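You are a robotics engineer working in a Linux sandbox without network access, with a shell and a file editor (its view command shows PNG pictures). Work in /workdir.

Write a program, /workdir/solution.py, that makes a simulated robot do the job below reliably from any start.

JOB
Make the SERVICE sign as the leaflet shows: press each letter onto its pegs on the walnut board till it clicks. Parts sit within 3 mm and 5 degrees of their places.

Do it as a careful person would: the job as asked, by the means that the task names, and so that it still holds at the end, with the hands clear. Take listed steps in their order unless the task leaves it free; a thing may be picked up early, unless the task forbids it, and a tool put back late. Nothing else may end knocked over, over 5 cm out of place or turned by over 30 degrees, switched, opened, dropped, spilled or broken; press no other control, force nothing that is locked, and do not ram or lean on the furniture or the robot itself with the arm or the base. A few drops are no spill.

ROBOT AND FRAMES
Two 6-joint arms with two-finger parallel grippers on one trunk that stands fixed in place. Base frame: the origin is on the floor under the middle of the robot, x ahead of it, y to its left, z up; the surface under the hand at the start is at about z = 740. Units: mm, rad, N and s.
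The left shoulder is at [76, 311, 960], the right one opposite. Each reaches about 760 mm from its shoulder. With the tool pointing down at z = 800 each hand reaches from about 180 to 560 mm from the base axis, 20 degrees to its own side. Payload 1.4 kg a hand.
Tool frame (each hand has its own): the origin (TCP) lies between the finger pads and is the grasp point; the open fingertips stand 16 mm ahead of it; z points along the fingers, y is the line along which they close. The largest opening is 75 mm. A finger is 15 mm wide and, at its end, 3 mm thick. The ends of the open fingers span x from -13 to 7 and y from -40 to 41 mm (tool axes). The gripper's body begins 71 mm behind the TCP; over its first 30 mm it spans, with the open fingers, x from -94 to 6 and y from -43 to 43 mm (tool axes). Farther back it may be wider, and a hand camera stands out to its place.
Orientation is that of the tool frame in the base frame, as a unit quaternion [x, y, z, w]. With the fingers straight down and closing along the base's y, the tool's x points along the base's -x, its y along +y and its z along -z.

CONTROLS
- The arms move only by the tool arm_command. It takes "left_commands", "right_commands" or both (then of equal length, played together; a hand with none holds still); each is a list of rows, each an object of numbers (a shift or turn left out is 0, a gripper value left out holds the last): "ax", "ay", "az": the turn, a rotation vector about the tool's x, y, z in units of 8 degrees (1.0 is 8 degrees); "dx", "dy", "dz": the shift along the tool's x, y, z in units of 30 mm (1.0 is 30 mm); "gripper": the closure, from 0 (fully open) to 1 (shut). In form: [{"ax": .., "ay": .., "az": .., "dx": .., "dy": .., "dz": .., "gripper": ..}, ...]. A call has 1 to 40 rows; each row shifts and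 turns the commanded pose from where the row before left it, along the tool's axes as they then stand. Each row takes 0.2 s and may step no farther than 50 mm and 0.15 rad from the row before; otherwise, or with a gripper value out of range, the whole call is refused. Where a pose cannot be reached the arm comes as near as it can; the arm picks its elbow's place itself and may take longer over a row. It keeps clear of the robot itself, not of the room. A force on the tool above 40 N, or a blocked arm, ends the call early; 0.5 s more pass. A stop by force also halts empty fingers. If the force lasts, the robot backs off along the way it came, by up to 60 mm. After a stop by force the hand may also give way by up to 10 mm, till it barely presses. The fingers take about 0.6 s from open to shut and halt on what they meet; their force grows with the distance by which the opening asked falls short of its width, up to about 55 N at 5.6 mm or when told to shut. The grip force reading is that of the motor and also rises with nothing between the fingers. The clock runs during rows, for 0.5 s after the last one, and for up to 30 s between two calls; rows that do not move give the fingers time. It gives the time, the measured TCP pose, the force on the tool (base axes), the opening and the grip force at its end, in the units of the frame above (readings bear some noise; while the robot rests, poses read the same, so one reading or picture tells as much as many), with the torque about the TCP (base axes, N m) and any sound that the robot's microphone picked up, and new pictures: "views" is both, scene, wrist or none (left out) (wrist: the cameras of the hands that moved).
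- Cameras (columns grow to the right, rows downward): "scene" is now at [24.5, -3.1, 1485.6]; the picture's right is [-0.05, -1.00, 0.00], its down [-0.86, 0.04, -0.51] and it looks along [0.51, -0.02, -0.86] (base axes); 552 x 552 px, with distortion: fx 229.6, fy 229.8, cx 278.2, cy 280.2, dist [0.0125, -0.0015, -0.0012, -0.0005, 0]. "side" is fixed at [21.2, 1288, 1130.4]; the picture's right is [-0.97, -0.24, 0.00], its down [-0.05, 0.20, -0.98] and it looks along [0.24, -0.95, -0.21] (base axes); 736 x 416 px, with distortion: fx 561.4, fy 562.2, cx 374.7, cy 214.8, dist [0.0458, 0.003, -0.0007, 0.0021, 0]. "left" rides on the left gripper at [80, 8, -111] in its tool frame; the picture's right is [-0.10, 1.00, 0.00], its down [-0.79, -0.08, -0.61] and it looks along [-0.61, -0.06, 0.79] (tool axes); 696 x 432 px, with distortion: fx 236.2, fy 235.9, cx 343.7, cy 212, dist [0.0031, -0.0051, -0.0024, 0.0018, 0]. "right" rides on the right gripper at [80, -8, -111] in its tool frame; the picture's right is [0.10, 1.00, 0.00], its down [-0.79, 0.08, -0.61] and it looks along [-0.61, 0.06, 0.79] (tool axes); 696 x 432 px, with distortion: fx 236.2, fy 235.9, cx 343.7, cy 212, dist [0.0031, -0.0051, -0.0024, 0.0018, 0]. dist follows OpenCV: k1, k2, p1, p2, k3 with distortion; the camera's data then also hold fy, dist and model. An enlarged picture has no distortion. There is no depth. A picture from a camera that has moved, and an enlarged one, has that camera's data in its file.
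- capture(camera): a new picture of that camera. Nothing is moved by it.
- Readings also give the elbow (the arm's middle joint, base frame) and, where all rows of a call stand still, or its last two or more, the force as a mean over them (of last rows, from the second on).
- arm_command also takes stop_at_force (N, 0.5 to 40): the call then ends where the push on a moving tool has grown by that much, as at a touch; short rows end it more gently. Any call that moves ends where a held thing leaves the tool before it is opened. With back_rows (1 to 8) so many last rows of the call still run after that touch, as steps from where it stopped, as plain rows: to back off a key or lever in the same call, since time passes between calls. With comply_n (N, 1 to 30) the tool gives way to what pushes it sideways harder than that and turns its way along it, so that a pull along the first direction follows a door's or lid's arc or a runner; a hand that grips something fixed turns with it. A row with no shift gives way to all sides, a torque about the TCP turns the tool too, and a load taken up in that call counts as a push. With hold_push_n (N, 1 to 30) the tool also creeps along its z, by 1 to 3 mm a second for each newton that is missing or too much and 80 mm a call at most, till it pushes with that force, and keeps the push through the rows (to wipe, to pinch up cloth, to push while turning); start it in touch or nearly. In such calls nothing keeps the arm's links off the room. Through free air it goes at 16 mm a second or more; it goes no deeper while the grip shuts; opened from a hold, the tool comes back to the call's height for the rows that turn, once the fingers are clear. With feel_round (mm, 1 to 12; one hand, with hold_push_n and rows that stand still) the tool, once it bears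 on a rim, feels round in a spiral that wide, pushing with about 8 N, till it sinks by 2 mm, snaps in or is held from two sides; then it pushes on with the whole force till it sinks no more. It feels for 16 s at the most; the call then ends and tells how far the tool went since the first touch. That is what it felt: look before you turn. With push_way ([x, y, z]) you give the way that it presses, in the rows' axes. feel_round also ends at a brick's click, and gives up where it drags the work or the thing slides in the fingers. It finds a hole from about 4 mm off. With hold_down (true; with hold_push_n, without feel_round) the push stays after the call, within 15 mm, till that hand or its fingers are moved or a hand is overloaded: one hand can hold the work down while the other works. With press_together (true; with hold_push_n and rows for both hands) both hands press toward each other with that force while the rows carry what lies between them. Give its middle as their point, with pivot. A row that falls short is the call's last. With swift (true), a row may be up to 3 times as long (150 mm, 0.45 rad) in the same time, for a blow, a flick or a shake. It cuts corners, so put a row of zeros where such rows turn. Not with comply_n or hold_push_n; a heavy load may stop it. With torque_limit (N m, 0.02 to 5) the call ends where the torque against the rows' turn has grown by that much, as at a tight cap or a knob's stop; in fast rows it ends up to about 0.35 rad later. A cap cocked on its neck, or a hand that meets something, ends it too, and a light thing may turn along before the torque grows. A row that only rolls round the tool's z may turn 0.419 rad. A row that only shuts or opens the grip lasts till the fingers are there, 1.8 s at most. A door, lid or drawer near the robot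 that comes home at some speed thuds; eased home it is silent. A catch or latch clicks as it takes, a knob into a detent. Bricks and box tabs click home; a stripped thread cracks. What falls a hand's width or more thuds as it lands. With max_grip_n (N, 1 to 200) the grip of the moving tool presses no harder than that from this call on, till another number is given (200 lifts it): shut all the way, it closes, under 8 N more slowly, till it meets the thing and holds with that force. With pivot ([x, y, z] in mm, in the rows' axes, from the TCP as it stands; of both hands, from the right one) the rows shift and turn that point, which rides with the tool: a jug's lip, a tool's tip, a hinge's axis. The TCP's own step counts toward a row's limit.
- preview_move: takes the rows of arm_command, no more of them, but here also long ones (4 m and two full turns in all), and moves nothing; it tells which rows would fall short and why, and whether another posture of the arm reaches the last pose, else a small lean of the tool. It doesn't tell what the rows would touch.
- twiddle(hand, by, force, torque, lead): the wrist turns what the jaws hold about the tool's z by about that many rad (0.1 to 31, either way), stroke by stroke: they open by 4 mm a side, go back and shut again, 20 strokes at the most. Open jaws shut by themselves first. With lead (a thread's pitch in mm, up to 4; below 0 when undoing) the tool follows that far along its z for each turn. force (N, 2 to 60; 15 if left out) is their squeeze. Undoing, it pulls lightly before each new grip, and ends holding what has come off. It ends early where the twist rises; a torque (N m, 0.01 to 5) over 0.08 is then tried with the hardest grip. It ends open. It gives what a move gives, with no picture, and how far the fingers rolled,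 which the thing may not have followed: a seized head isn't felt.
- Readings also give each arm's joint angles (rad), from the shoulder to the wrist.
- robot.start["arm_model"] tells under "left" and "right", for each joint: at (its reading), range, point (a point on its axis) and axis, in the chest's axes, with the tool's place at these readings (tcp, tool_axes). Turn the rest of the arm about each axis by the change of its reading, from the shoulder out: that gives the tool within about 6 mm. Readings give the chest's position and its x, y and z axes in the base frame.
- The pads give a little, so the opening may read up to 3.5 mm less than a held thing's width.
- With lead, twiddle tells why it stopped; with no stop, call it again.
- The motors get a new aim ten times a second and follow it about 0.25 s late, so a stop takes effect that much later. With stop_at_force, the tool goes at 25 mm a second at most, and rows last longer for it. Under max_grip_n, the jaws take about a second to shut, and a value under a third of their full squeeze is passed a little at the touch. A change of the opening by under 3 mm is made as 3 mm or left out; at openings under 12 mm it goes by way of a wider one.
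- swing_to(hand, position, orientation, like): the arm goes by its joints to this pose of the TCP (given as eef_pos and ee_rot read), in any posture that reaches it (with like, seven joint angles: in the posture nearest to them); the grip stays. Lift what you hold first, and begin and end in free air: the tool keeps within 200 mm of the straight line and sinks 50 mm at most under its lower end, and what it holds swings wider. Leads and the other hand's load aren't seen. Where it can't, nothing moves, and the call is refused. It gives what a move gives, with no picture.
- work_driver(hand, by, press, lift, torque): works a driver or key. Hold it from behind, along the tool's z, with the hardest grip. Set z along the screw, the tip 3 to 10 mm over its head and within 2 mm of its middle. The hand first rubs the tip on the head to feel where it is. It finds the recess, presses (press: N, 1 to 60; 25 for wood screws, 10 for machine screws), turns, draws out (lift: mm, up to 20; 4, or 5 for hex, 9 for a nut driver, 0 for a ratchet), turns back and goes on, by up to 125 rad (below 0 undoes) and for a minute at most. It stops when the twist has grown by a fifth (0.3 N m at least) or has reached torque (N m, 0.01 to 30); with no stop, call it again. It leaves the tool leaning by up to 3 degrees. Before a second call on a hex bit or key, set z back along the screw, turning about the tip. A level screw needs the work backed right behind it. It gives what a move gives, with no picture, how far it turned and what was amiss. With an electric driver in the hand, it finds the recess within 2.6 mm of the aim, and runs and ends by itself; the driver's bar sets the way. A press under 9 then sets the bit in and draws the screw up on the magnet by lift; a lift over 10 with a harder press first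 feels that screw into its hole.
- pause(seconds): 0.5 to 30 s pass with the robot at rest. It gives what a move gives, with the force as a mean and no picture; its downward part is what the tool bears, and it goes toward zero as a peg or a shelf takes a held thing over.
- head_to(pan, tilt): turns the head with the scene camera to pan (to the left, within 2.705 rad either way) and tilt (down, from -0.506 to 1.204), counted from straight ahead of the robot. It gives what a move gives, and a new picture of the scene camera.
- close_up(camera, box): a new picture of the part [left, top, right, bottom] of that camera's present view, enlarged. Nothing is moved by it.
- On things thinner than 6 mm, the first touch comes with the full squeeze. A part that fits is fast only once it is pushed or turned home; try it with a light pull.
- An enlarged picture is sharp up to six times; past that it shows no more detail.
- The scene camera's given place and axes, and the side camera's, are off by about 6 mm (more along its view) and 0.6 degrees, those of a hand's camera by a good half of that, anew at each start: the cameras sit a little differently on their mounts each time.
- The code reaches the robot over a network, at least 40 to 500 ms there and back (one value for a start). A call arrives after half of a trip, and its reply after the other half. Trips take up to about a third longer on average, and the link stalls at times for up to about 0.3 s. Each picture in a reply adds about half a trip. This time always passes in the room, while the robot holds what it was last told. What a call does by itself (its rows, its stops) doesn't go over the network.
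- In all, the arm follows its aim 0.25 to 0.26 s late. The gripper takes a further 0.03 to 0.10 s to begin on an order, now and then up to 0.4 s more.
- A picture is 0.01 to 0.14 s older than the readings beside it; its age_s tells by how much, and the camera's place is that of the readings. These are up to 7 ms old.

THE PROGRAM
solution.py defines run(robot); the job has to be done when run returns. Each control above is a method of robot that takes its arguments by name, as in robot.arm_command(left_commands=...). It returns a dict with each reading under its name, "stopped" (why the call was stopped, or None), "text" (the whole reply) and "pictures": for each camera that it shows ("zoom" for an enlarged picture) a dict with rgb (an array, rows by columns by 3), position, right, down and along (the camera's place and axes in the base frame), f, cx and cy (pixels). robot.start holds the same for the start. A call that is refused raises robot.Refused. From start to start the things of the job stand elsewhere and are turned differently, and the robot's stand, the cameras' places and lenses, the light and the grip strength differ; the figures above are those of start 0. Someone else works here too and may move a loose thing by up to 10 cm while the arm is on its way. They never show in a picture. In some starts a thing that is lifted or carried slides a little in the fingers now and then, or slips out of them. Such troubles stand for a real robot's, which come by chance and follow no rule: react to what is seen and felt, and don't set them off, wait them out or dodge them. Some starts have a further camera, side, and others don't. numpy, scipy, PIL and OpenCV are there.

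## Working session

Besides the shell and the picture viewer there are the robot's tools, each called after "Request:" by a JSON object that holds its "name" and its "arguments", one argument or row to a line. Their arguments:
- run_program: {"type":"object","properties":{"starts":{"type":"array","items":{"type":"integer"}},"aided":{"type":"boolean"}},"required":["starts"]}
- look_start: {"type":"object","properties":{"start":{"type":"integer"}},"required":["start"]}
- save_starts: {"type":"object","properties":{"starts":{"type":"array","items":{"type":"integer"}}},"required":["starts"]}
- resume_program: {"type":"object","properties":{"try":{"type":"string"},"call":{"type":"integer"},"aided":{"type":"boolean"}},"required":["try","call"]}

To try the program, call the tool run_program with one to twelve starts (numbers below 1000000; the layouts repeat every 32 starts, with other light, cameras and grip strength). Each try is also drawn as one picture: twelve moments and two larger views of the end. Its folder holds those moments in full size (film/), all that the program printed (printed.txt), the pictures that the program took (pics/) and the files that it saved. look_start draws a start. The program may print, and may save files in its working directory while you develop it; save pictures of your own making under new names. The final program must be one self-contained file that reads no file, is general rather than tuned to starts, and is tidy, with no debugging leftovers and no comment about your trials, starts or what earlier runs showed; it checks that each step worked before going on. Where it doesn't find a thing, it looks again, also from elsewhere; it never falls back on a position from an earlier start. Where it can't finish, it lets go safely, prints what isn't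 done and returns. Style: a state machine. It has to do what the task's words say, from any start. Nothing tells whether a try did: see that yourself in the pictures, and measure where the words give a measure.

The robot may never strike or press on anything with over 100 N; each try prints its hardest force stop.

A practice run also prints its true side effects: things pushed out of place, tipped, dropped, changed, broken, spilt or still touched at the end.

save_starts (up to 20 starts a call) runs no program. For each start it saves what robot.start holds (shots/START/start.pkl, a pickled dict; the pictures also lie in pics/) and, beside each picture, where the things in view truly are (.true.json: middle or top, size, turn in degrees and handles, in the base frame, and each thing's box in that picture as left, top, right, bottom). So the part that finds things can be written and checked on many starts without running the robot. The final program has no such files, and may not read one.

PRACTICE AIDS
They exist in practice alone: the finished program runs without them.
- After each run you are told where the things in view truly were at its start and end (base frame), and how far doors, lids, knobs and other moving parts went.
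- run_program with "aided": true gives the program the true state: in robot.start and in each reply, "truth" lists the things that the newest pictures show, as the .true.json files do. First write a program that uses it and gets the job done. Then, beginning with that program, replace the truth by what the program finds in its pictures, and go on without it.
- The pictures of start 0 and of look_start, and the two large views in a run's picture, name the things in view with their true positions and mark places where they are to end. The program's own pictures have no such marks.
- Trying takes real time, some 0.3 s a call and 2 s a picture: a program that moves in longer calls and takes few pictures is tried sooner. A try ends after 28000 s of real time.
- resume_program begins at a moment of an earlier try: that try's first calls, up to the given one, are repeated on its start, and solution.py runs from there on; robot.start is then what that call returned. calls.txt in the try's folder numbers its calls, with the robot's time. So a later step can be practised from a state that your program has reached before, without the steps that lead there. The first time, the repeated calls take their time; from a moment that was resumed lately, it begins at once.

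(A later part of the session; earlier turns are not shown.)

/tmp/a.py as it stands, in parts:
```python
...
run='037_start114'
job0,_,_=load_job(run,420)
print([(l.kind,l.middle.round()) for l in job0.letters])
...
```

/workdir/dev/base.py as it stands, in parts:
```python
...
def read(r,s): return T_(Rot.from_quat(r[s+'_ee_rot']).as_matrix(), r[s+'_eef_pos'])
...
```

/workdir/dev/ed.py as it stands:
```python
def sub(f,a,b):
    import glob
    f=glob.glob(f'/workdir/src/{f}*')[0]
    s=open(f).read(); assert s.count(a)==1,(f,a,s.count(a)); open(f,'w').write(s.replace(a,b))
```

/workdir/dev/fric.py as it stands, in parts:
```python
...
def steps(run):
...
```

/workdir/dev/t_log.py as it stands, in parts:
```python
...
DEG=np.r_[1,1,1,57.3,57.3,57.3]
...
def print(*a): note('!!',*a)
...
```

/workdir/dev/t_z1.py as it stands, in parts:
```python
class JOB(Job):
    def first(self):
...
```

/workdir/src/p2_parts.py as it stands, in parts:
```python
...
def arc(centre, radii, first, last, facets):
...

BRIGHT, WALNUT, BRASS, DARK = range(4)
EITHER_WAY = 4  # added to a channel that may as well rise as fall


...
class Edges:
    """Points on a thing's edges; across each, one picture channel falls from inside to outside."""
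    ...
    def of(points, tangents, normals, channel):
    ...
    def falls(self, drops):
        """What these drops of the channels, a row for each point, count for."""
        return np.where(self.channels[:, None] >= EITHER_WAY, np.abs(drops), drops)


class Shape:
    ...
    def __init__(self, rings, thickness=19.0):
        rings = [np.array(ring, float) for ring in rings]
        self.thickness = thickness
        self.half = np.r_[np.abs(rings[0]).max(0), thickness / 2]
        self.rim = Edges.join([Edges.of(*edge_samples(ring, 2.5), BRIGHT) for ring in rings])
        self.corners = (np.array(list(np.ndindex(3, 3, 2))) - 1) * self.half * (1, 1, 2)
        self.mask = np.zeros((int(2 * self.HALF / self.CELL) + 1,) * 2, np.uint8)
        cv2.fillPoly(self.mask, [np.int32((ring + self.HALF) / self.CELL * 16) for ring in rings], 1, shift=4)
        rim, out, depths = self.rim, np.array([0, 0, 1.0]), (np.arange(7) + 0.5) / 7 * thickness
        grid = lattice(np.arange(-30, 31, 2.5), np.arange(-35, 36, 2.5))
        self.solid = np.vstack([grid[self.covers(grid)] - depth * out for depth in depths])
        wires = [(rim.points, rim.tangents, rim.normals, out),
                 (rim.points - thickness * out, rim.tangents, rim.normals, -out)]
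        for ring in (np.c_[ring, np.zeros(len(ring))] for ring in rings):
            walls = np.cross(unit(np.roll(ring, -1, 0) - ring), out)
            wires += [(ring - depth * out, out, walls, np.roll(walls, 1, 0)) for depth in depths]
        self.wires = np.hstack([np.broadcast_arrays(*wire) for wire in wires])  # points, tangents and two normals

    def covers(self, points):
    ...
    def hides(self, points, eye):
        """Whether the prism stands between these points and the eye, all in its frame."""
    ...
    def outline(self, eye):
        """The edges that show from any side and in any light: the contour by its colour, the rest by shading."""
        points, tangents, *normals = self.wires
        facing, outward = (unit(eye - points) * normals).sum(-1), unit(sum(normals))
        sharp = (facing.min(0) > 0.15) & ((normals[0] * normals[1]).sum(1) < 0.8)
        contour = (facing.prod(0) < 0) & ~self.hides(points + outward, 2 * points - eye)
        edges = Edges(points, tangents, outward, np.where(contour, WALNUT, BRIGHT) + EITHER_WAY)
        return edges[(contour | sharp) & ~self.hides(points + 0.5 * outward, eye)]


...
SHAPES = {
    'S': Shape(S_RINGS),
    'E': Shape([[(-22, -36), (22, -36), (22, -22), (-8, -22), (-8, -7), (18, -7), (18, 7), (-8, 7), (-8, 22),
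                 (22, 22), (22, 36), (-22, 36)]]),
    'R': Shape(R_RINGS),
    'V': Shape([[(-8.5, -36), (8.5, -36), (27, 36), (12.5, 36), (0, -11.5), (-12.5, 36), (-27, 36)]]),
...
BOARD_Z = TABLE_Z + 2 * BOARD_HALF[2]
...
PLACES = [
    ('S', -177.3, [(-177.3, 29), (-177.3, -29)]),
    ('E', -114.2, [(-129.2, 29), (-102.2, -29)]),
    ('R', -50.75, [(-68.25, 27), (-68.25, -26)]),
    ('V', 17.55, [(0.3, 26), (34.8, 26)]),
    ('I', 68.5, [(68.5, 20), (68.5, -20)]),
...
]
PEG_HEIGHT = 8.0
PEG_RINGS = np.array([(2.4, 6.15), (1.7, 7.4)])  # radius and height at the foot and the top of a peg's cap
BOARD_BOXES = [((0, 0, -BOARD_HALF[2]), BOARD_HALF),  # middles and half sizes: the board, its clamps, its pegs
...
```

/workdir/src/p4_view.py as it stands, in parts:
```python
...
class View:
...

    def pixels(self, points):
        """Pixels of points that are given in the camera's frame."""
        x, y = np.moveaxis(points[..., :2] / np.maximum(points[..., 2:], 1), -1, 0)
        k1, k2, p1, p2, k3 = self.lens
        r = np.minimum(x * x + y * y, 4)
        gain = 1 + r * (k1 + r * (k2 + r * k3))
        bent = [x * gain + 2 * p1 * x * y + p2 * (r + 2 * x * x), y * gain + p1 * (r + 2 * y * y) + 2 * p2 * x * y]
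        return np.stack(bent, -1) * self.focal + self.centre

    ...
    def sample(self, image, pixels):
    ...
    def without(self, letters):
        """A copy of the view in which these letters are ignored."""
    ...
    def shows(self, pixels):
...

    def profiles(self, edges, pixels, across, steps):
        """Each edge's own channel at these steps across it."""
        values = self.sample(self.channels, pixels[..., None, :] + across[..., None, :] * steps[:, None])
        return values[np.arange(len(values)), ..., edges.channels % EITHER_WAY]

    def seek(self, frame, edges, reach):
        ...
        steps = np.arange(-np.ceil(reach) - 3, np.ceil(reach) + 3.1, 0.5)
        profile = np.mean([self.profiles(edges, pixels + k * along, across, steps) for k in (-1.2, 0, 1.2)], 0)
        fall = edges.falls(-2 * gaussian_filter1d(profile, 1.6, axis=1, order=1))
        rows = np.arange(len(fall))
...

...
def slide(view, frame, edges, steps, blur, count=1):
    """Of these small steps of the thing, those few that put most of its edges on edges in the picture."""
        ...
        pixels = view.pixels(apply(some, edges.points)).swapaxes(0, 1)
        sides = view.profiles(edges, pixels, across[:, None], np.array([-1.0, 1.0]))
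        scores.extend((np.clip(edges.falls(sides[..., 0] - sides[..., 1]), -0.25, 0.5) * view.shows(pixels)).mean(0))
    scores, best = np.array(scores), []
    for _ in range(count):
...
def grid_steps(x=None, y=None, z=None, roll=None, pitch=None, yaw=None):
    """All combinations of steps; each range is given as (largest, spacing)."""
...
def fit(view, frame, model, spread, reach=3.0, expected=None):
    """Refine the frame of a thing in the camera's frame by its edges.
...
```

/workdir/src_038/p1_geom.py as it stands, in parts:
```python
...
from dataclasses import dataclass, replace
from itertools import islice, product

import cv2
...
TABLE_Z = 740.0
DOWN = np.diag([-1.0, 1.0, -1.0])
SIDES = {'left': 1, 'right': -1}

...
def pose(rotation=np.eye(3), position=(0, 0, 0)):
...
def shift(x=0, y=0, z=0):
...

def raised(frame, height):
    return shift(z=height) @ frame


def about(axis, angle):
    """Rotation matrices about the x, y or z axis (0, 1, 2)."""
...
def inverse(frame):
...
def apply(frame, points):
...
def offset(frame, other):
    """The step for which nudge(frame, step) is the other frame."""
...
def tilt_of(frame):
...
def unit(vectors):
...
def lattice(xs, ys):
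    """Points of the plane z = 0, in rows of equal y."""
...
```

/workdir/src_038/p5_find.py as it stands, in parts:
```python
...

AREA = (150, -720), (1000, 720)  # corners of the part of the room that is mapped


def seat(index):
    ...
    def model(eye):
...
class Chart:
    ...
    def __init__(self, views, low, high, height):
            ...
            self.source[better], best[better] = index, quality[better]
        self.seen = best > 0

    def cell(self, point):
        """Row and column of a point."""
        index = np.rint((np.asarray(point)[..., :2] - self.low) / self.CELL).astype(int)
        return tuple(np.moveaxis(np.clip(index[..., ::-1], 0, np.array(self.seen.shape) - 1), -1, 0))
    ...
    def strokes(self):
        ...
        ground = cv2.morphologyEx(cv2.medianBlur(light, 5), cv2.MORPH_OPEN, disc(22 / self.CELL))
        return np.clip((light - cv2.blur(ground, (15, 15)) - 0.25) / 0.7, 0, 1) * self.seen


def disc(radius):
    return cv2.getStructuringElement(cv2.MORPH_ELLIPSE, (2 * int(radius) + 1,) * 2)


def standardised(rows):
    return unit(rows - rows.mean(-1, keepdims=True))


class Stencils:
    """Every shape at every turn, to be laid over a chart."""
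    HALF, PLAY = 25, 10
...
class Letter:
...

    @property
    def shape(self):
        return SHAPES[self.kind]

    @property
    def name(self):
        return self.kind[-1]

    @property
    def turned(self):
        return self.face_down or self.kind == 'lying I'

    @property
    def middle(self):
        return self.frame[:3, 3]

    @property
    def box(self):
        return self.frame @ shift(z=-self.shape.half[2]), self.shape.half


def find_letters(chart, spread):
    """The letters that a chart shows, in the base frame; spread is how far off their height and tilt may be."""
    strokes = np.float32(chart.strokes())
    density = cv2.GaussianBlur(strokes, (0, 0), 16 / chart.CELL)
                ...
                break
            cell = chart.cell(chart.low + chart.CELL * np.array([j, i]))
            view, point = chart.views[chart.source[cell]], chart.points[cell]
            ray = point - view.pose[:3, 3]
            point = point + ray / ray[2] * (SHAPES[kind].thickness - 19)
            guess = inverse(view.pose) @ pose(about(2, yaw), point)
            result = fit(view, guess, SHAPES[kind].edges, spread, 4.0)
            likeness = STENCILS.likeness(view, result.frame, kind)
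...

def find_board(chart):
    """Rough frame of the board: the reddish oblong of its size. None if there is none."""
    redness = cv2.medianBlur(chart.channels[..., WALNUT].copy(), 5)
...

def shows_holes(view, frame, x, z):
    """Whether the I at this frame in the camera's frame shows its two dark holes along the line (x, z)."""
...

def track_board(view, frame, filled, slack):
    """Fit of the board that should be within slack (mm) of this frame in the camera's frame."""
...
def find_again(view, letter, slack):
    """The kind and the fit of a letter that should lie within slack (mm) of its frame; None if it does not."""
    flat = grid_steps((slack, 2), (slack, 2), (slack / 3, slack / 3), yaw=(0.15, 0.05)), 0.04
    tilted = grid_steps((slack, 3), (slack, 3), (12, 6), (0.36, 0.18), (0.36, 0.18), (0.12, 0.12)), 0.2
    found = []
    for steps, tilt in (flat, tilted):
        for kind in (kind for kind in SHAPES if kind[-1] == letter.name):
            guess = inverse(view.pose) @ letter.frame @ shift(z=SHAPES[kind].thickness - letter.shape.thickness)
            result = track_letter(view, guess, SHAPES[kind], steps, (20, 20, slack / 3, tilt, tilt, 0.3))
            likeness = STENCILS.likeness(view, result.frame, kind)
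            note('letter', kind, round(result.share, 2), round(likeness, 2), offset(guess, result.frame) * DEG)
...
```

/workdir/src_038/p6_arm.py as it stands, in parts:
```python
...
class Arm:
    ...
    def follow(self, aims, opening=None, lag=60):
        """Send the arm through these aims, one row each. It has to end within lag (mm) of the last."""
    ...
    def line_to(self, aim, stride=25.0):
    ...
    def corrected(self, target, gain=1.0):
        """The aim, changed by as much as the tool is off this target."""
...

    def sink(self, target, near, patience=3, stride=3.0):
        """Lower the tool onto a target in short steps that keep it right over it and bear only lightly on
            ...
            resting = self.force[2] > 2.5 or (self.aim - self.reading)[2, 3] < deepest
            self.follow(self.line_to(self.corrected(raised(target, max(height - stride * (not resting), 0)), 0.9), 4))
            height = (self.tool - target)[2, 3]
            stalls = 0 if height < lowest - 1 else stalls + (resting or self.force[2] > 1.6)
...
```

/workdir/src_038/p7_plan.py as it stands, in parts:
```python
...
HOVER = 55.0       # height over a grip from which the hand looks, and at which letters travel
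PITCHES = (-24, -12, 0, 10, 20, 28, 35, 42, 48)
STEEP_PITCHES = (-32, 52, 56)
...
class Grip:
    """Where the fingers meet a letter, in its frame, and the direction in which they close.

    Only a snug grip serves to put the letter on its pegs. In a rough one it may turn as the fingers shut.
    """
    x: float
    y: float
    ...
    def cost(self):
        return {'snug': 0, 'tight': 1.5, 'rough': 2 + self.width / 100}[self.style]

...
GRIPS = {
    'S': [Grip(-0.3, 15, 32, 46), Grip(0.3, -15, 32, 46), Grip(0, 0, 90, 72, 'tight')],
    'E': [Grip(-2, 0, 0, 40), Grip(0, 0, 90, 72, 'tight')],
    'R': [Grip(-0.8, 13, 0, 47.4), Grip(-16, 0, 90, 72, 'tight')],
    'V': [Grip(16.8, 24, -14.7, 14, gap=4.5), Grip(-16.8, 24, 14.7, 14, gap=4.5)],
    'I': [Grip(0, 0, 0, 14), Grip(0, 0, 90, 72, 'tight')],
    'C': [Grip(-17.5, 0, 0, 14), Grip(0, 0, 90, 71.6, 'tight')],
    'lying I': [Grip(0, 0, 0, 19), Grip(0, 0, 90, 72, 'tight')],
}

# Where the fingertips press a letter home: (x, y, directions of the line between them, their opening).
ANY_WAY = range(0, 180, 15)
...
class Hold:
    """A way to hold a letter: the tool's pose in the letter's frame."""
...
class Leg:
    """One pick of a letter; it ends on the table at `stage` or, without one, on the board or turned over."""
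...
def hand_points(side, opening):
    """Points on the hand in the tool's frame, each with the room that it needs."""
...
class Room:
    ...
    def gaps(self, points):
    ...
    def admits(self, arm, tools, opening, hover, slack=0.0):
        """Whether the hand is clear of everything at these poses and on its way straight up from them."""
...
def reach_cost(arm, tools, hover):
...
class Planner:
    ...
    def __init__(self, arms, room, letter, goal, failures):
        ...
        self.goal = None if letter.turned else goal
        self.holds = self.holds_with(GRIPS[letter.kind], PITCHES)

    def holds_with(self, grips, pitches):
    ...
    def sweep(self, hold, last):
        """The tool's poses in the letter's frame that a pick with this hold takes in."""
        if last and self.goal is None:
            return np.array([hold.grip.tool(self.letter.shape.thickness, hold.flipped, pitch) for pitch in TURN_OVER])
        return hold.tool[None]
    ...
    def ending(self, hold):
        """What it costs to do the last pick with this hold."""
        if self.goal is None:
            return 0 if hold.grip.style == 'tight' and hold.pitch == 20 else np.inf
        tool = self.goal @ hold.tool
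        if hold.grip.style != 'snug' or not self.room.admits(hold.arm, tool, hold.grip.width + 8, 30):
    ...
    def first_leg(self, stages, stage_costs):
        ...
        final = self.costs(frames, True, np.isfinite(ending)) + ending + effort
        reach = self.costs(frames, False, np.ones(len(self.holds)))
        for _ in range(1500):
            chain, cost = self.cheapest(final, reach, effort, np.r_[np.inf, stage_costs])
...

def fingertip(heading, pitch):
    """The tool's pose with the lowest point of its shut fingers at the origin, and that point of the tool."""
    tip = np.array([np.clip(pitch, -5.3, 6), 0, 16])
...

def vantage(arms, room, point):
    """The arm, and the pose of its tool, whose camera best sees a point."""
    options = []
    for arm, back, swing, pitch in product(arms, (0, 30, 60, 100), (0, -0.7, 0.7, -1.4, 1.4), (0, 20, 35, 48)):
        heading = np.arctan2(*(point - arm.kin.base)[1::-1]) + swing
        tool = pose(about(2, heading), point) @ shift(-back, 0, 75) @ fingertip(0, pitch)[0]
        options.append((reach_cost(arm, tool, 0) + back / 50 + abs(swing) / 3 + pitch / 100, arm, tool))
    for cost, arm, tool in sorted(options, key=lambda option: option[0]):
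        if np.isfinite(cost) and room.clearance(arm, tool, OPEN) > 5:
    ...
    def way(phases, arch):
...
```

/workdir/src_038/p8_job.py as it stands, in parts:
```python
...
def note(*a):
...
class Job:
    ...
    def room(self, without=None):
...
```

View /workdir/view/a.png

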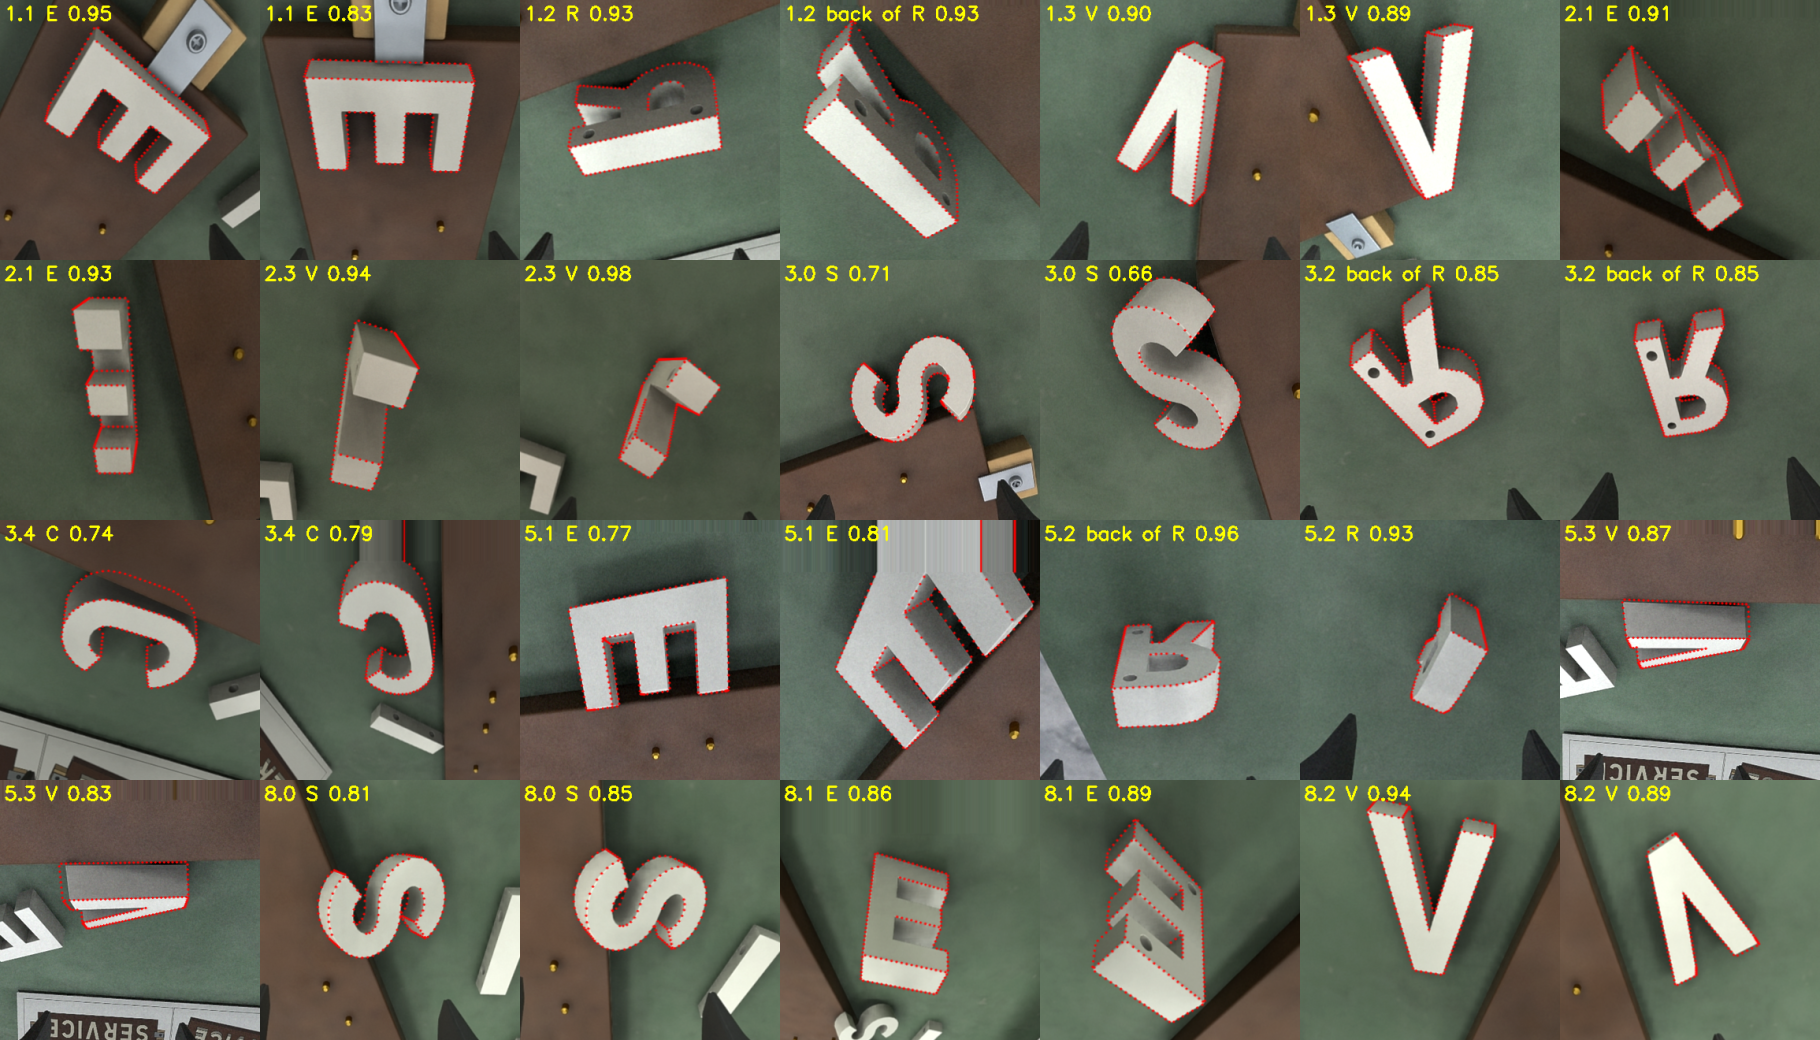

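```bash
cd /workdir; grep -n '!!' runs/037_start114/notes.txt | head; sed -i 's/load_job(run,420)/load_job(run,370)/' /tmp/a.py; python3 /tmp/a.py
```

```text
409:[391 582s] !! align: right arm: the letter slipped out
[('C', array([ 431., -143.,  782.])), ('L', array([567., 173., 759.])), ('F', array([ 409., -348.,  759.])), ('E', array([ 314., -439.,  759.]))]
442 0 [(np.float64(0.34), np.float32(0.97)), (np.float64(0.26), np.float32(0.98)), (np.float64(0.24), np.float32(0.97)), (np.float64(0.22), np.float32(0.98))] [ 398. -337.  774.] [-0.84  0.49  0.24]
442 1 [(np.float64(0.79), np.float32(0.98)), (np.float64(0.79), np.float32(0.98)), (np.float64(0.79), np.float32(0.98)), (np.float64(0.78), np.float32(0.98))] [ 383. -363.  770.] [-0.43 -0.46  0.78]
453 0 [(np.float64(0.89), np.float32(0.97)), (np.float64(0.89), np.float32(0.97)), (np.float64(0.76), np.float32(0.98)), (np.float64(0.72), np.float32(0.99))] [ 412. -347.  746.] [-0.  0.  1.]
453 1 [(np.float64(0.38), np.float32(0.98)), (np.float64(0.4), np.float32(0.95)), (np.float64(0.33), np.float32(0.97)), (np.float64(0.33), np.float32(0.97))] [ 391. -356.  760.] [0.83 0.22 0.51]
455 0 [(np.float64(0.52), np.float32(0.97)), (np.float64(0.52), np.float32(0.97)), (np.float64(0.41), np.float32(0.97)), (np.float64(0.45), np.float32(0.9))] [ 387. -371.  758.] [-0.47 -0.51  0.72]
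455 1 [(np.float64(0.52), np.float32(0.97)), (np.float64(0.52), np.float32(0.97)), (np.float64(0.52), np.float32(0.97)), (np.float64(0.52), np.float32(0.97))] [ 387. -371.  758.] [-0.47 -0.51  0.72]
457 0 [(np.float64(0.95), np.float32(1.0)), (np.float64(0.95), np.float32(1.0)), (np.float64(0.95), np.float32(1.0)), (np.float64(0.95), np.float32(1.0))] [ 411. -351.  756.] [0.07 0.   1.  ]
457 1 [(np.float64(0.73), np.float32(0.98)), (np.float64(0.72), np.float32(0.98)), (np.float64(0.48), np.float32(1.0)), (np.float64(0.35), np.float32(0.99))] [ 406. -362.  769.] [0.03 0.97 0.23]
```

View /workdir/view/a.png

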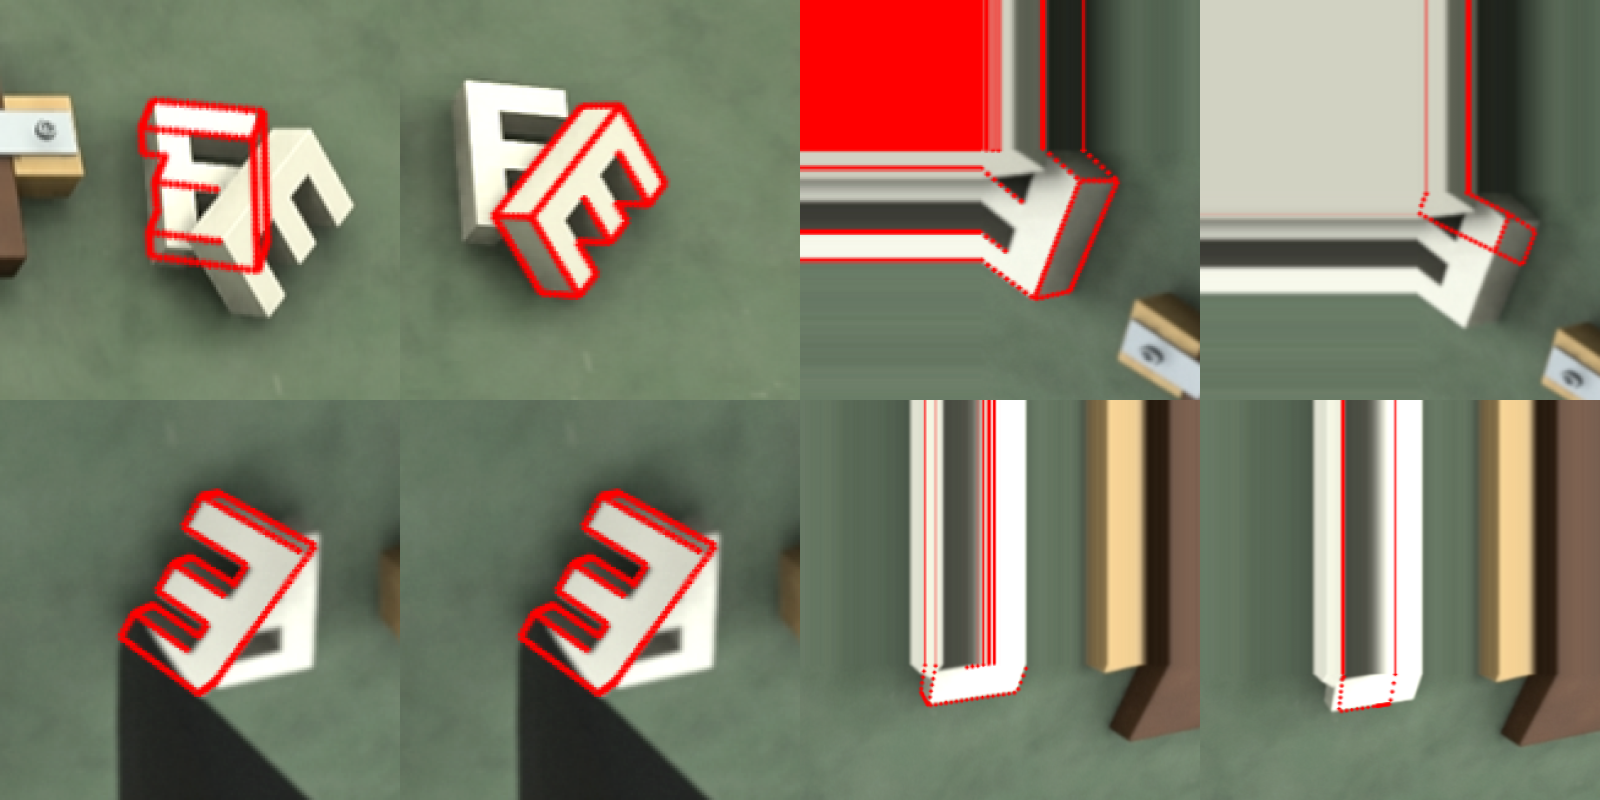

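```bash
cd /workdir; ls shots | wc -l; cat > /tmp/a.py <<'E'
exec(open('dev/lib.py').read())
from PIL import Image
import os
rows=[]
for d in sorted(glob.glob('runs/03[2-8]_start*')):
    for cam in ('scene','left','right'):
        f=f'{d}/pics/000_{cam}.png'
        if not os.path.exists(f): continue
        im=cv2.GaussianBlur(np.float32(Image.open(f).convert('RGB')),(0,0),1.0); r,g,b=im.transpose(2,0,1)
        red=2*np.log((r+6)/(g+6)); 
        p5=np.percentile(red,5); mat=np.median(red[red<p5+0.15])
        gm=np.median(g[red<p5+0.15])
        lit=(g>1.6*gm)&(im.max(-1)<250)
        rows.append((mat,np.median(red[lit]) if lit.sum()>50 else np.nan,gm))
rows=np.array(rows); print(len(rows))
for c in (rows[:,0],rows[:,1],rows[:,1]-rows[:,0],rows[:,2]): print(np.nanpercentile(c,[0,2,10,50,90,98,100]))
E
python3 /tmp/a.py
```

```text
32
111
[-0.5  -0.38 -0.3  -0.25 -0.19 -0.15  0.  ]
[-0.22 -0.1  -0.03  0.03  0.1   0.12  0.27]
[0.25 0.26 0.27 0.28 0.31 0.32 0.33]
[ 72.98  77.54  80.34  93.38 108.65 121.51 130.72]
```

```bash
cd /workdir; cat > /tmp/e2.py <<'E'
exec(open('/workdir/dev/ed.py').read())
# geometry
sub('p1','''from itertools import islice, product
''','''from functools import cached_property
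from itertools import chain, islice, product
''')
sub('p1','''DOWN = np.diag([-1.0, 1.0, -1.0])
''','''UP = np.array([0.0, 0.0, 1.0])
DOWN = np.diag([-1.0, 1.0, -1.0])  # a tool that points down, with its camera towards the robot
''')
sub('p1','''def raised(frame, height):
    return shift(z=height) @ frame
''','''def raised(frame, height, way=UP):
    return shift(*way * height / way[2]) @ frame
''')
# parts
sub('p2','''BRIGHT, WALNUT, BRASS, DARK = range(4)
EITHER_WAY = 4  # added to a channel that may as well rise as fall
''','''BRIGHT, WALNUT, BRASS, DARK, ANY = range(5)  # the channels of a picture; ANY is a change of light or colour
''')
sub('p2','''        """What these drops of the channels, a row for each point, count for."""
        return np.where(self.channels[:, None] >= EITHER_WAY, np.abs(drops), drops)
''','''        """Each point's own channel out of these drops of all channels across the points."""
        change = np.maximum(np.abs(drops[..., [BRIGHT]]), np.abs(drops[..., [WALNUT]]))
        return np.concatenate([drops, change], -1)[np.arange(len(drops)), ..., self.channels]
''')
sub('p2','''        rim, out, depths = self.rim, np.array([0, 0, 1.0]), (np.arange(7) + 0.5) / 7 * thickness
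        grid = lattice(np.arange(-30, 31, 2.5), np.arange(-35, 36, 2.5))
        self.solid = np.vstack([grid[self.covers(grid)] - depth * out for depth in depths])
        wires = [(rim.points, rim.tangents, rim.normals, out),
                 (rim.points - thickness * out, rim.tangents, rim.normals, -out)]
        for ring in (np.c_[ring, np.zeros(len(ring))] for ring in rings):
            walls = np.cross(unit(np.roll(ring, -1, 0) - ring), out)
            wires += [(ring - depth * out, out, walls, np.roll(walls, 1, 0)) for depth in depths]
''','''        rim, depths = self.rim, np.outer(np.arange(7) + 0.5, UP) * thickness / 7
        grid = lattice(np.arange(-30, 31, 2.5), np.arange(-35, 36, 2.5))
        self.solid = np.vstack([grid[self.covers(grid)] - depth for depth in depths])
        wires = [(rim.points, rim.tangents, rim.normals, UP),
                 (rim.points - thickness * UP, rim.tangents, rim.normals, -UP)]
        for ring in (np.c_[ring, np.zeros(len(ring))] for ring in rings):
            walls = np.cross(unit(np.roll(ring, -1, 0) - ring), UP)
            wires += [(ring - depth, UP, walls, np.roll(walls, 1, 0)) for depth in depths]
''')
sub('p2','''        """The edges that show from any side and in any light: the contour by its colour, the rest by shading."""
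''','''        """All edges that the eye sees, from whatever side, with no guess at which way the light falls."""
''')
sub('p2','''        contour = (facing.prod(0) < 0) & ~self.hides(points + outward, 2 * points - eye)
        edges = Edges(points, tangents, outward, np.where(contour, WALNUT, BRIGHT) + EITHER_WAY)
        return edges[(contour | sharp) & ~self.hides(points + 0.5 * outward, eye)]
''','''        shown = ((facing.prod(0) < 0) | sharp) & ~self.hides(points + 0.5 * outward, eye)
        return Edges.of(points, tangents, outward, ANY)[shown]
''')
# view
sub('p4','''    def profiles(self, edges, pixels, across, steps):
        """Each edge's own channel at these steps across it."""
        values = self.sample(self.channels, pixels[..., None, :] + across[..., None, :] * steps[:, None])
        return values[np.arange(len(values)), ..., edges.channels % EITHER_WAY]
''','''    def profiles(self, pixels, across, steps):
        """The channels at these steps across edges."""
        return self.sample(self.channels, pixels[..., None, :] + across[..., None, :] * steps[:, None])
''')
sub('p4','self.profiles(edges, pixels + k','self.profiles(pixels + k')
sub('p4','''        sides = view.profiles(edges, pixels, across[:, None], np.array([-1.0, 1.0]))
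        scores.extend((np.clip(edges.falls(sides[..., 0] - sides[..., 1]), -0.25, 0.5) * view.shows(pixels)).mean(0))
''','''        sides = view.profiles(pixels, across[:, None], np.array([-1.0, 1.0]))
        falls = edges.falls(sides[..., 0, :] - sides[..., 1, :])
        scores.extend((np.clip(falls, -0.25, 0.5) * view.shows(pixels)).mean(0))
''')
sub('p4','''    def pixels(self, points):
''','''    @cached_property
    def paleness(self):
        """From -1 to 1, how far each pixel has a letter's colour: redder than the mat, less red than the board."""
        redness = cv2.GaussianBlur(self.channels[..., WALNUT], (0, 0), 1.0)
        mat = np.median(redness[redness < np.percentile(redness, 5) + 0.15])
        mat = mat if mat < -0.12 else -0.25
        return np.clip((0.25 - np.abs(redness - mat - 0.4)) / 0.07, -1, 1)

    def pixels(self, points):
''')
E
python3 /tmp/e2.py; grep -n "(0, 0, 1)" src/p*.py | cut -c1-170; grep -n "chain" src/p*.py | cut -c1-150
```

```text
src/p2_parts.py:26:    return points, tangents, np.cross(tangents, (0, 0, 1))
src/p5_find.py:15:    side = unit(np.cross(ray, (0, 0, 1)))
src/p5_find.py:18:    rings = unit(normals * (1, 1, 0))[:, :, None] * PEG_RINGS[:, :1] + PEG_RINGS[:, 1:] * (0, 0, 1)
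src/p6_arm.py:18:    normals = [(0, -1, 0), (0, -1, 0), (0, 0, 1), (0, 1, 0), (0, 1, 0)]
src/p1_geom.py:12:from itertools import chain, islice, product
src/p3_kin.py:21:    def chain(self, q):
src/p3_kin.py:30:        return self.chain(q)[2] @ pose(about(0, q[..., 4]) @ about(2, q[..., 5])) @ shift(*self.tool)
src/p7_plan.py:129:        elbow, joint, link = arm.kin.chain(q + arm.errors[:6])
src/p7_plan.py:147:    """Finds the cheapest chain of picks that brings a letter to its place, or turns it over."""
src/p7_plan.py:200:        """The first pick of the best chain, or None; stages are frames at which the letter may be set down."""
src/p7_plan.py:207:            chain, cost = self.cheapest(final, reach, effort, np.r_[np.inf, stage_costs])
src/p7_plan.py:210:            blocked = [(i, k, last) for i, k, last in chain if not self.is_clear(self.holds[k], frames[i], last)]
src/p7_plan.py:212:                return Leg(self.letter, self.holds[chain[0][1]], frames[chain[1][0]] if chain[1:] else None, cost)
src/p7_plan.py:219:        """The best chain of up to three picks, as (frame, hold, whether last) at each pick and set-down."""
src/p7_plan.py:225:        chain, at = [], 0
src/p7_plan.py:228:            chain.append((at, k, stage is None))
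src/p7_plan.py:231:                chain.append((at, k, False))
src/p7_plan.py:232:        return chain, levels[best][0][0].min()
```

```bash
cd /workdir; cat > /tmp/e3.py <<'E'
exec(open('/workdir/dev/ed.py').read())
sub('p1','import chain, islice','import islice')
sub('p2','np.cross(tangents, (0, 0, 1))','np.cross(tangents, UP)')
sub('p5','np.cross(ray, (0, 0, 1))','np.cross(ray, UP)')
sub('p5','PEG_RINGS[:, 1:] * (0, 0, 1)','PEG_RINGS[:, 1:] * UP')
sub('p2','''PEG_HEIGHT = 8.0
''','''WORD = [place[0] for place in PLACES]
PEG_HEIGHT = 8.0
''')
sub('p5','''        self.seen = best > 0
''','''        self.seen = best > 0

    def view_at(self, point):
        return self.views[self.source[self.cell(point)]]
''')
sub('p5','''        return np.clip((light - cv2.blur(ground, (15, 15)) - 0.25) / 0.7, 0, 1) * self.seen

''','''        return np.clip((light - cv2.blur(ground, (15, 15)) - 0.25) / 0.7, 0, 1) * self.seen

    def blobs(self):
        """The middles of the things that have a letter's colour and about its size, the plainest first."""
        pale = np.zeros(self.seen.shape, np.float32)
        for index, view in enumerate(self.views):
            mine = self.seen & (self.source == index)
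            pale[mine] = view.sample(view.paleness, view.pixels(apply(inverse(view.pose), self.points)))[mine] > 0
        near, far = (cv2.GaussianBlur(pale, (0, 0), width / self.CELL) for width in (18, 50))
        peaks = (near == cv2.dilate(near, disc(12))) & (near - far > 0.08)
        return self.points[peaks][np.argsort((2 * far - near)[peaks])]

''')
sub('p5','''    @property
    def turned(self):
        return self.face_down or self.kind == 'lying I'

    @property
    def middle(self):
        return self.frame[:3, 3]

    @property
    def box(self):
        return self.frame @ shift(z=-self.shape.half[2]), self.shape.half


def find_letters(chart, spread):
    """The letters that a chart shows, in the base frame; spread is how far off their height and tilt may be."""
''','''    @property
    def turned(self):
        return self.face_down or self.kind != self.name

    @property
    def tilted(self):
        return tilt_of(self.frame) > 0.3

    @property
    def middle(self):
        return self.frame[:3, 3]

    @property
    def box(self):
        return self.frame @ shift(z=-self.shape.half[2]), self.shape.half

    @property
    def centre(self):
        return self.box[0][:3, 3]


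def find_letters(chart):
    """The letters that lie flat in a chart's plane, in the base frame."""
''')
sub('p5','''            cell = chart.cell(chart.low + chart.CELL * np.array([j, i]))
            view, point = chart.views[chart.source[cell]], chart.points[cell]
''','''            point = np.r_[chart.low + chart.CELL * np.array([j, i]), chart.height]
            view = chart.view_at(point)
''')
sub('p5','result = fit(view, guess, SHAPES[kind].edges, spread, 4.0)','result = fit(view, guess, SHAPES[kind].edges, LYING, 4.0)')
sub('p5','''AREA = (150, -720), (1000, 720)  # corners of the part of the room that is mapped
''','''AREA = (150, -720), (1000, 720)  # corners of the part of the room that is mapped
LYING, TUMBLED = (8, 8, 1.5, 0.01, 0.01, 0.2), (10, 10, 10, 0.3, 0.3, 0.3)  # how far off a guess at a letter may be
''')
sub('p5','''def find_board(chart):
''','''def paleness_of(view, frame, shape):
    """How far a letter at this frame in the camera's frame has its colour all over; 0 if it is not in full view."""
    pixels = view.pixels(apply(frame, shape.solid))[:, None]
    shown = view.shows(pixels)
    return view.sample(view.paleness, pixels)[shown].mean() if shown.mean() > 0.6 else 0.0


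def silhouettes(view, point, kinds, known):
    """For each way of leaning, the (score, kind, frame) with which a letter near this point of the camera's
    frame covers most of what has its colour. What the known letters account for is left out."""
    half, play, size = 19, 12, 3.0
    middle, cell = view.pixels(point), size * view.focal[0] / point[2]
    steps = np.arange(-half - play, half + play + 1) * cell
    pixels = middle + lattice(steps, steps)[..., :2]
    pale = view.sample(cv2.GaussianBlur(view.paleness, (0, 0), cell / 3), pixels) * view.shows(pixels)
    pale = np.minimum(pale, view.without(known).shows(pixels))
    windows = np.lib.stride_tricks.sliding_window_view(pale, (2 * half + 1,) * 2).reshape((2 * play + 1) ** 2, -1)
    shifts = size * lattice(*[np.arange(-play, play + 1.0)] * 2).reshape(-1, 3)
    spins = about(2, radians(np.arange(0, 360, 10)))
    for kind, tilt in product(kinds, np.linspace(0, np.pi / 2, 8)):
        for way in np.linspace(0, 2 * np.pi, 1 + int(26 * np.sin(tilt)), endpoint=False):
            turns = view.pose[:3, :3].T @ about(2, way) @ about(0, tilt) @ spins
            frames = pose(turns, point) @ shift(z=SHAPES[kind].half[2])
            cells = np.rint((view.pixels(apply(frames, SHAPES[kind].solid)) - middle) / cell).astype(int)
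            masks = np.zeros((len(spins), windows.shape[1]), np.float32)
            np.put_along_axis(masks, (np.clip(cells, -half, half) + half) @ (1, 2 * half + 1), 1, 1)
            scores = masks @ windows.T
            spin, place = np.unravel_index(scores.argmax(), scores.shape)
            yield scores.max(), kind, shift(*shifts[place]) @ frames[spin]


def find_tumbled(view, point, name, known):
    """A letter of this name that lies any way up near this point among the known ones; None if there is none."""
    point, found = apply(inverse(view.pose), point[None])[0], []
    guesses = silhouettes(view, point, [kind for kind in SHAPES if kind[-1] == name], known)
    for _, kind, frame in sorted(guesses, key=lambda guess: -guess[0])[:30]:
        for reach in (5.0, 3.0):
            result = fit(view, frame, SHAPES[kind].outline, TUMBLED, reach)
            frame = result.frame
        letter = Letter(kind, view.pose @ frame)
        resting = TABLE_Z - 20 < apply(letter.frame, letter.shape.solid)[:, 2].min() < BOARD_Z + 35
        apart = all(np.linalg.norm(letter.centre - other.centre) > 16 for other in known)
        if result.share > 0.6 and resting and apart and paleness_of(view, frame, letter.shape) > 0.8:
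            found.append((result.share - 0.1 * tilt_of(letter.frame), letter))
    note('tumbled', name, sorted((round(s, 2) for s, _ in found), reverse=True)[:3])
    return max(found, key=lambda pair: pair[0])[1] if found else None


def find_board(chart):
''')
s=open('/workdir/src/p5_find.py').read()
a=s.index('def shows_holes'); b=s.index('def track_board')
s=s[:a]+'''def shows_holes(view, frame, name):
    """Whether a letter's side at this frame in the camera's frame has two dark holes where its pegs would go."""
    _, middle, pegs = PLACES[WORD.index(name)]
    holes = np.unique([(x - middle, y * mirror, 0) for x, y in pegs for mirror in (1, -1)], axis=0)
    ring = np.c_[arc((0, 0), 1, 0, 330, 11), np.zeros(12)]
    spots = holes[SHAPES[name].covers(holes), None] + np.vstack([ring, 5.2 * ring])
    light = view.sample(view.rgb, view.pixels(apply(frame, spots))).sum(-1)
    shades = np.median(light[:, :12], 1) / np.median(light[:, 12:], 1)
    note('holes', name, shades)
    return np.sort(shades)[:2].mean() < 0.85


def lies_face_down(view, letter):
    """Whether the side that the letter's frame is on is its back, as told by its outline or else by its holes."""
    if letter.name in 'SR' or letter.kind == 'lying I':
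        return letter.kind.startswith('back')
    seen = inverse(view.pose) @ letter.frame
    from_behind = inverse(seen)[2, 3] < -letter.shape.half[2]
    return shows_holes(view, seen @ shift(z=-letter.shape.thickness * from_behind), letter.name) != from_behind


def track_letter(view, frame, model, steps, spread):
    """Fit of a letter that should be near this frame in the camera's frame."""
    guesses = slide(view, frame, model(inverse(frame)[:3, 3]), steps, 2.0, 6)
    fits = [fit(view, guess, model, spread, 3.0, frame) for guess in guesses]
    return max(fits, key=lambda one: one.share - 0.01 * np.sum((offset(frame, one.frame) / spread) ** 2))


'''+s[b:]
open('/workdir/src/p5_find.py','w').write(s)
sub('p5','''    flat = grid_steps((slack, 2), (slack, 2), (slack / 3, slack / 3), yaw=(0.15, 0.05)), 0.04
''','''    if letter.tilted:
        guess, steps = inverse(view.pose) @ letter.frame, grid_steps(*[(8, 2)] * 3)
        result = track_letter(view, guess, letter.shape.outline, steps, (8, 8, 8, 0.1, 0.1, 0.1))
        note('tilted letter', letter.kind, round(result.share, 2), paleness_of(view, result.frame, letter.shape), offset(guess, result.frame) * DEG)
        seen = result.share > 0.55 and paleness_of(view, result.frame, letter.shape) > 0.8
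        return (letter.kind, result) if seen else None
    flat = grid_steps((slack, 2), (slack, 2), (slack / 3, slack / 3), yaw=(0.15, 0.05)), 0.04
''')
sub('p5','''        for kind in (kind for kind in SHAPES if kind[-1] == letter.name):
            guess = inverse(view.pose) @ letter.frame @ shift(z=SHAPES[kind].thickness - letter.shape.thickness)
            result = track_letter(view, guess, SHAPES[kind], steps, (20, 20, slack / 3, tilt, tilt, 0.3))
''','''        for kind in ('I', 'lying I') if letter.name == 'I' else [letter.kind]:
            guess = inverse(view.pose) @ letter.frame @ shift(z=SHAPES[kind].thickness - letter.shape.thickness)
            result = track_letter(view, guess, SHAPES[kind].edges, steps, (20, 20, slack / 3, tilt, tilt, 0.3))
''')
# arm
sub('p6','def sink(self, target, near, patience=3, stride=3.0):','def sink(self, target, near, patience=3, stride=3.0, way=UP):')
sub('p6','''            self.follow(self.line_to(self.corrected(raised(target, max(height - stride * (not resting), 0)), 0.9), 4))
''','''            lower = raised(target, max(height - stride * (not resting), 0), way)
            self.follow(self.line_to(self.corrected(lower, 0.9), 4))
''')
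# plan
sub('p7','''    Only a snug grip serves to put the letter on its pegs. In a rough one it may turn as the fingers shut.
''','''    Only a snug grip serves to put the letter on its pegs. In a rough one it may turn as the fingers shut.
    A pinch takes it by its face and its back.
''')
sub('p7',"{'snug': 0, 'tight': 1.5, 'rough': 2 + self.width / 100}","{'snug': 0, 'tight': 1.5, 'pinch': 2, 'rough': 2 + self.width / 100}")
sub('p7','''    'lying I': [Grip(0, 0, 0, 19), Grip(0, 0, 90, 72, 'tight')],
}
''','''    'lying I': [Grip(0, 0, 0, 19), Grip(0, 0, 90, 72, 'tight')],
}
GRIPS |= {f'back of {name}': [replace(one, x=-one.x, degrees=-one.degrees) for one in GRIPS[name]] for name in 'SR'}
''')
sub('p7','''        self.holds = self.holds_with(GRIPS[letter.kind], PITCHES)
''','''        self.rolls = letter.turned and letter.name == 'I'  # it is turned over where it lies
        self.holds = self.holds_with(GRIPS[letter.kind], PITCHES + STEEP_PITCHES * (letter.turned and not self.rolls))
''')
sub('p7','''        if last and self.goal is None:
''','''        if last and self.rolls:
''')
sub('p7','''        if self.goal is None:
            return 0 if hold.grip.style == 'tight' and hold.pitch == 20 else np.inf
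''','''        if self.rolls:
            return 0 if hold.grip.style == 'tight' and hold.pitch == 20 else np.inf
        if self.goal is None:
            return 0 if hold.pitch == max(STEEP_PITCHES) else np.inf
''')
sub('p7','''        reach = self.costs(frames, False, np.ones(len(self.holds)))
''','''        if self.rolls and self.letter.middle[2] > TABLE_Z + self.letter.shape.thickness + 4:
            final[0] = np.inf
        reach = self.costs(frames, False, np.ones(len(self.holds)))
''')
sub('p7','''def fingertip(heading, pitch):
''','''def plan_pinch(arms, room, letter, failures):
    """The leg that takes a letter which stands on its edge by the top of its face and back; None if none does."""
    shape, up = letter.shape, unit(letter.frame[2, :3] * (1, 1, 0))
    points = shape.solid[np.isclose(shape.solid[:, 2], -shape.half[2])]
    points = points[np.linalg.norm(points[:, None, :2] - shape.rim.points[:, :2], axis=-1).min(1) > 5]
    point = points[np.argmax(points @ up - 0.3 * np.abs(np.cross(points, up)[:, 2]))]
    grip, legs = Grip(*point[:2], 0, shape.thickness, 'pinch', 11), []
    for arm, side, pitch in product(arms, (1, -1), PITCHES):
        axes = np.array([np.cross(up, side * UP), side * UP, -up]).T
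        hold = Hold(arm, grip, side < 0, pitch, pose(axes @ about(1, -radians(pitch)), point) @ shift(z=-8))
        tool, failed = letter.frame @ hold.tool, sum((one.arm, one.pitch) == (arm, pitch) for one in failures)
        if room.admits(arm, tool, grip.opening, HOVER):
            legs.append(Leg(letter, hold, None, reach_cost(arm, tool, HOVER) + hold.effort + failed))
    return min((leg for leg in legs if np.isfinite(leg.cost)), key=lambda leg: leg.cost, default=None)


def plan_tip(arm, room, letter, spots, opening):
    """The tool's pose, low over one of these spots, in which the held letter will sink onto its back when let go."""
    leans = np.array([about(1, -radians(pitch)) @ about(0, radians(lean)) @ DOWN
                      for pitch in range(-64, 49, 4) for lean in range(-48, 49, 12)])
    tilts = np.arccos((leans @ arm.held[:3, :3])[:, 2, 2] * (-1 if letter.face_down else 1))
    points, needs = hand_points(arm.side, opening)
    options = []
    for lean, tilt in zip(leans[tilts < 1.2], tilts[tilts < 1.2]):
        foot = -(apply(arm.held, letter.shape.solid) @ lean[2]).min()
        height = max(foot + 3, (needs + 3 - points @ lean[2]).max())
        turns = about(2, radians(np.arange(0, 360, 15))) @ lean
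        tools = pose(turns, spots[:, None] - turns @ arm.held[:3, 3] * (1, 1, 0) + height * UP)
        costs = reach_cost(arm, tools, HOVER) + np.linalg.norm(tools - arm.tool, axis=(2, 3)) / 500
        costs += 3 * np.exp(-room.gaps(spots + 15 * UP) / 50)[:, None] + (height - foot) / 20 + 2 * max(tilt, 0.7)
        options += [(costs.flat[k], tools.reshape(-1, 4, 4)[k]) for k in np.argsort(costs, None)[:60]]
    for cost, tool in sorted(options, key=lambda option: option[0])[:500]:
        if np.isfinite(cost) and room.admits(arm, tool, opening, HOVER):
            return tool
    return None


def fingertip(heading, pitch):
''')
sub('p7','''def vantage(arms, room, point):
    """The arm, and the pose of its tool, whose camera best sees a point."""
    options = []
''','''def vantage(arms, room, letter):
    """The arm, and the pose of its tool, whose camera best sees a letter's face or back."""
    point, options = letter.centre, []
''')
sub('p7','''        tool = pose(about(2, heading), point) @ shift(-back, 0, 75) @ fingertip(0, pitch)[0]
        options.append((reach_cost(arm, tool, 0) + back / 50 + abs(swing) / 3 + pitch / 100, arm, tool))
''','''        tool = pose(about(2, heading), point) @ shift(-back, 0, 85) @ fingertip(0, pitch)[0]
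        slant = 1 - abs(unit((tool @ arm.mount)[:3, 3] - point) @ letter.frame[:3, 2])
        options.append((reach_cost(arm, tool, 0) + back / 80 + abs(swing) / 5 + pitch / 100 + 4 * slant ** 2, arm, tool))
''')
E
python3 /tmp/e3.py; grep -n "PLACES\[[a-z.]*\]\[0\]\|place\[0\]" src/p*.py | cut -c1-170
```

```text
src/p2_parts.py:145:WORD = [place[0] for place in PLACES]
src/p5_find.py:38:            back, shape = inverse(seat(i)), SHAPES[PLACES[i][0]]
src/p5_find.py:40:        return Edges.join([edges] + [SHAPES[PLACES[i][0]].rim.moved(seat(i)) for i in filled])
src/p8_job.py:49:        return [Letter(PLACES[i][0], self.board @ seat(i)) for i in sorted(self.filled)]
src/p8_job.py:147:        missing = Counter(place[0] for place in PLACES) - Counter(one.name for one in letters + self.seated)
src/p8_job.py:263:                found = [one for one in self.loose_letters([arm.picture()]) if one.name == PLACES[self.place][0]]
src/p8_job.py:281:        letters = [one for one in self.letters if one.name == PLACES[self.place][0]]
src/p8_job.py:453:        self.letter = Letter(PLACES[self.place][0], self.goal)
src/p8_job.py:531:    missing = [place[0] for place in PLACES[job.place:]]
```

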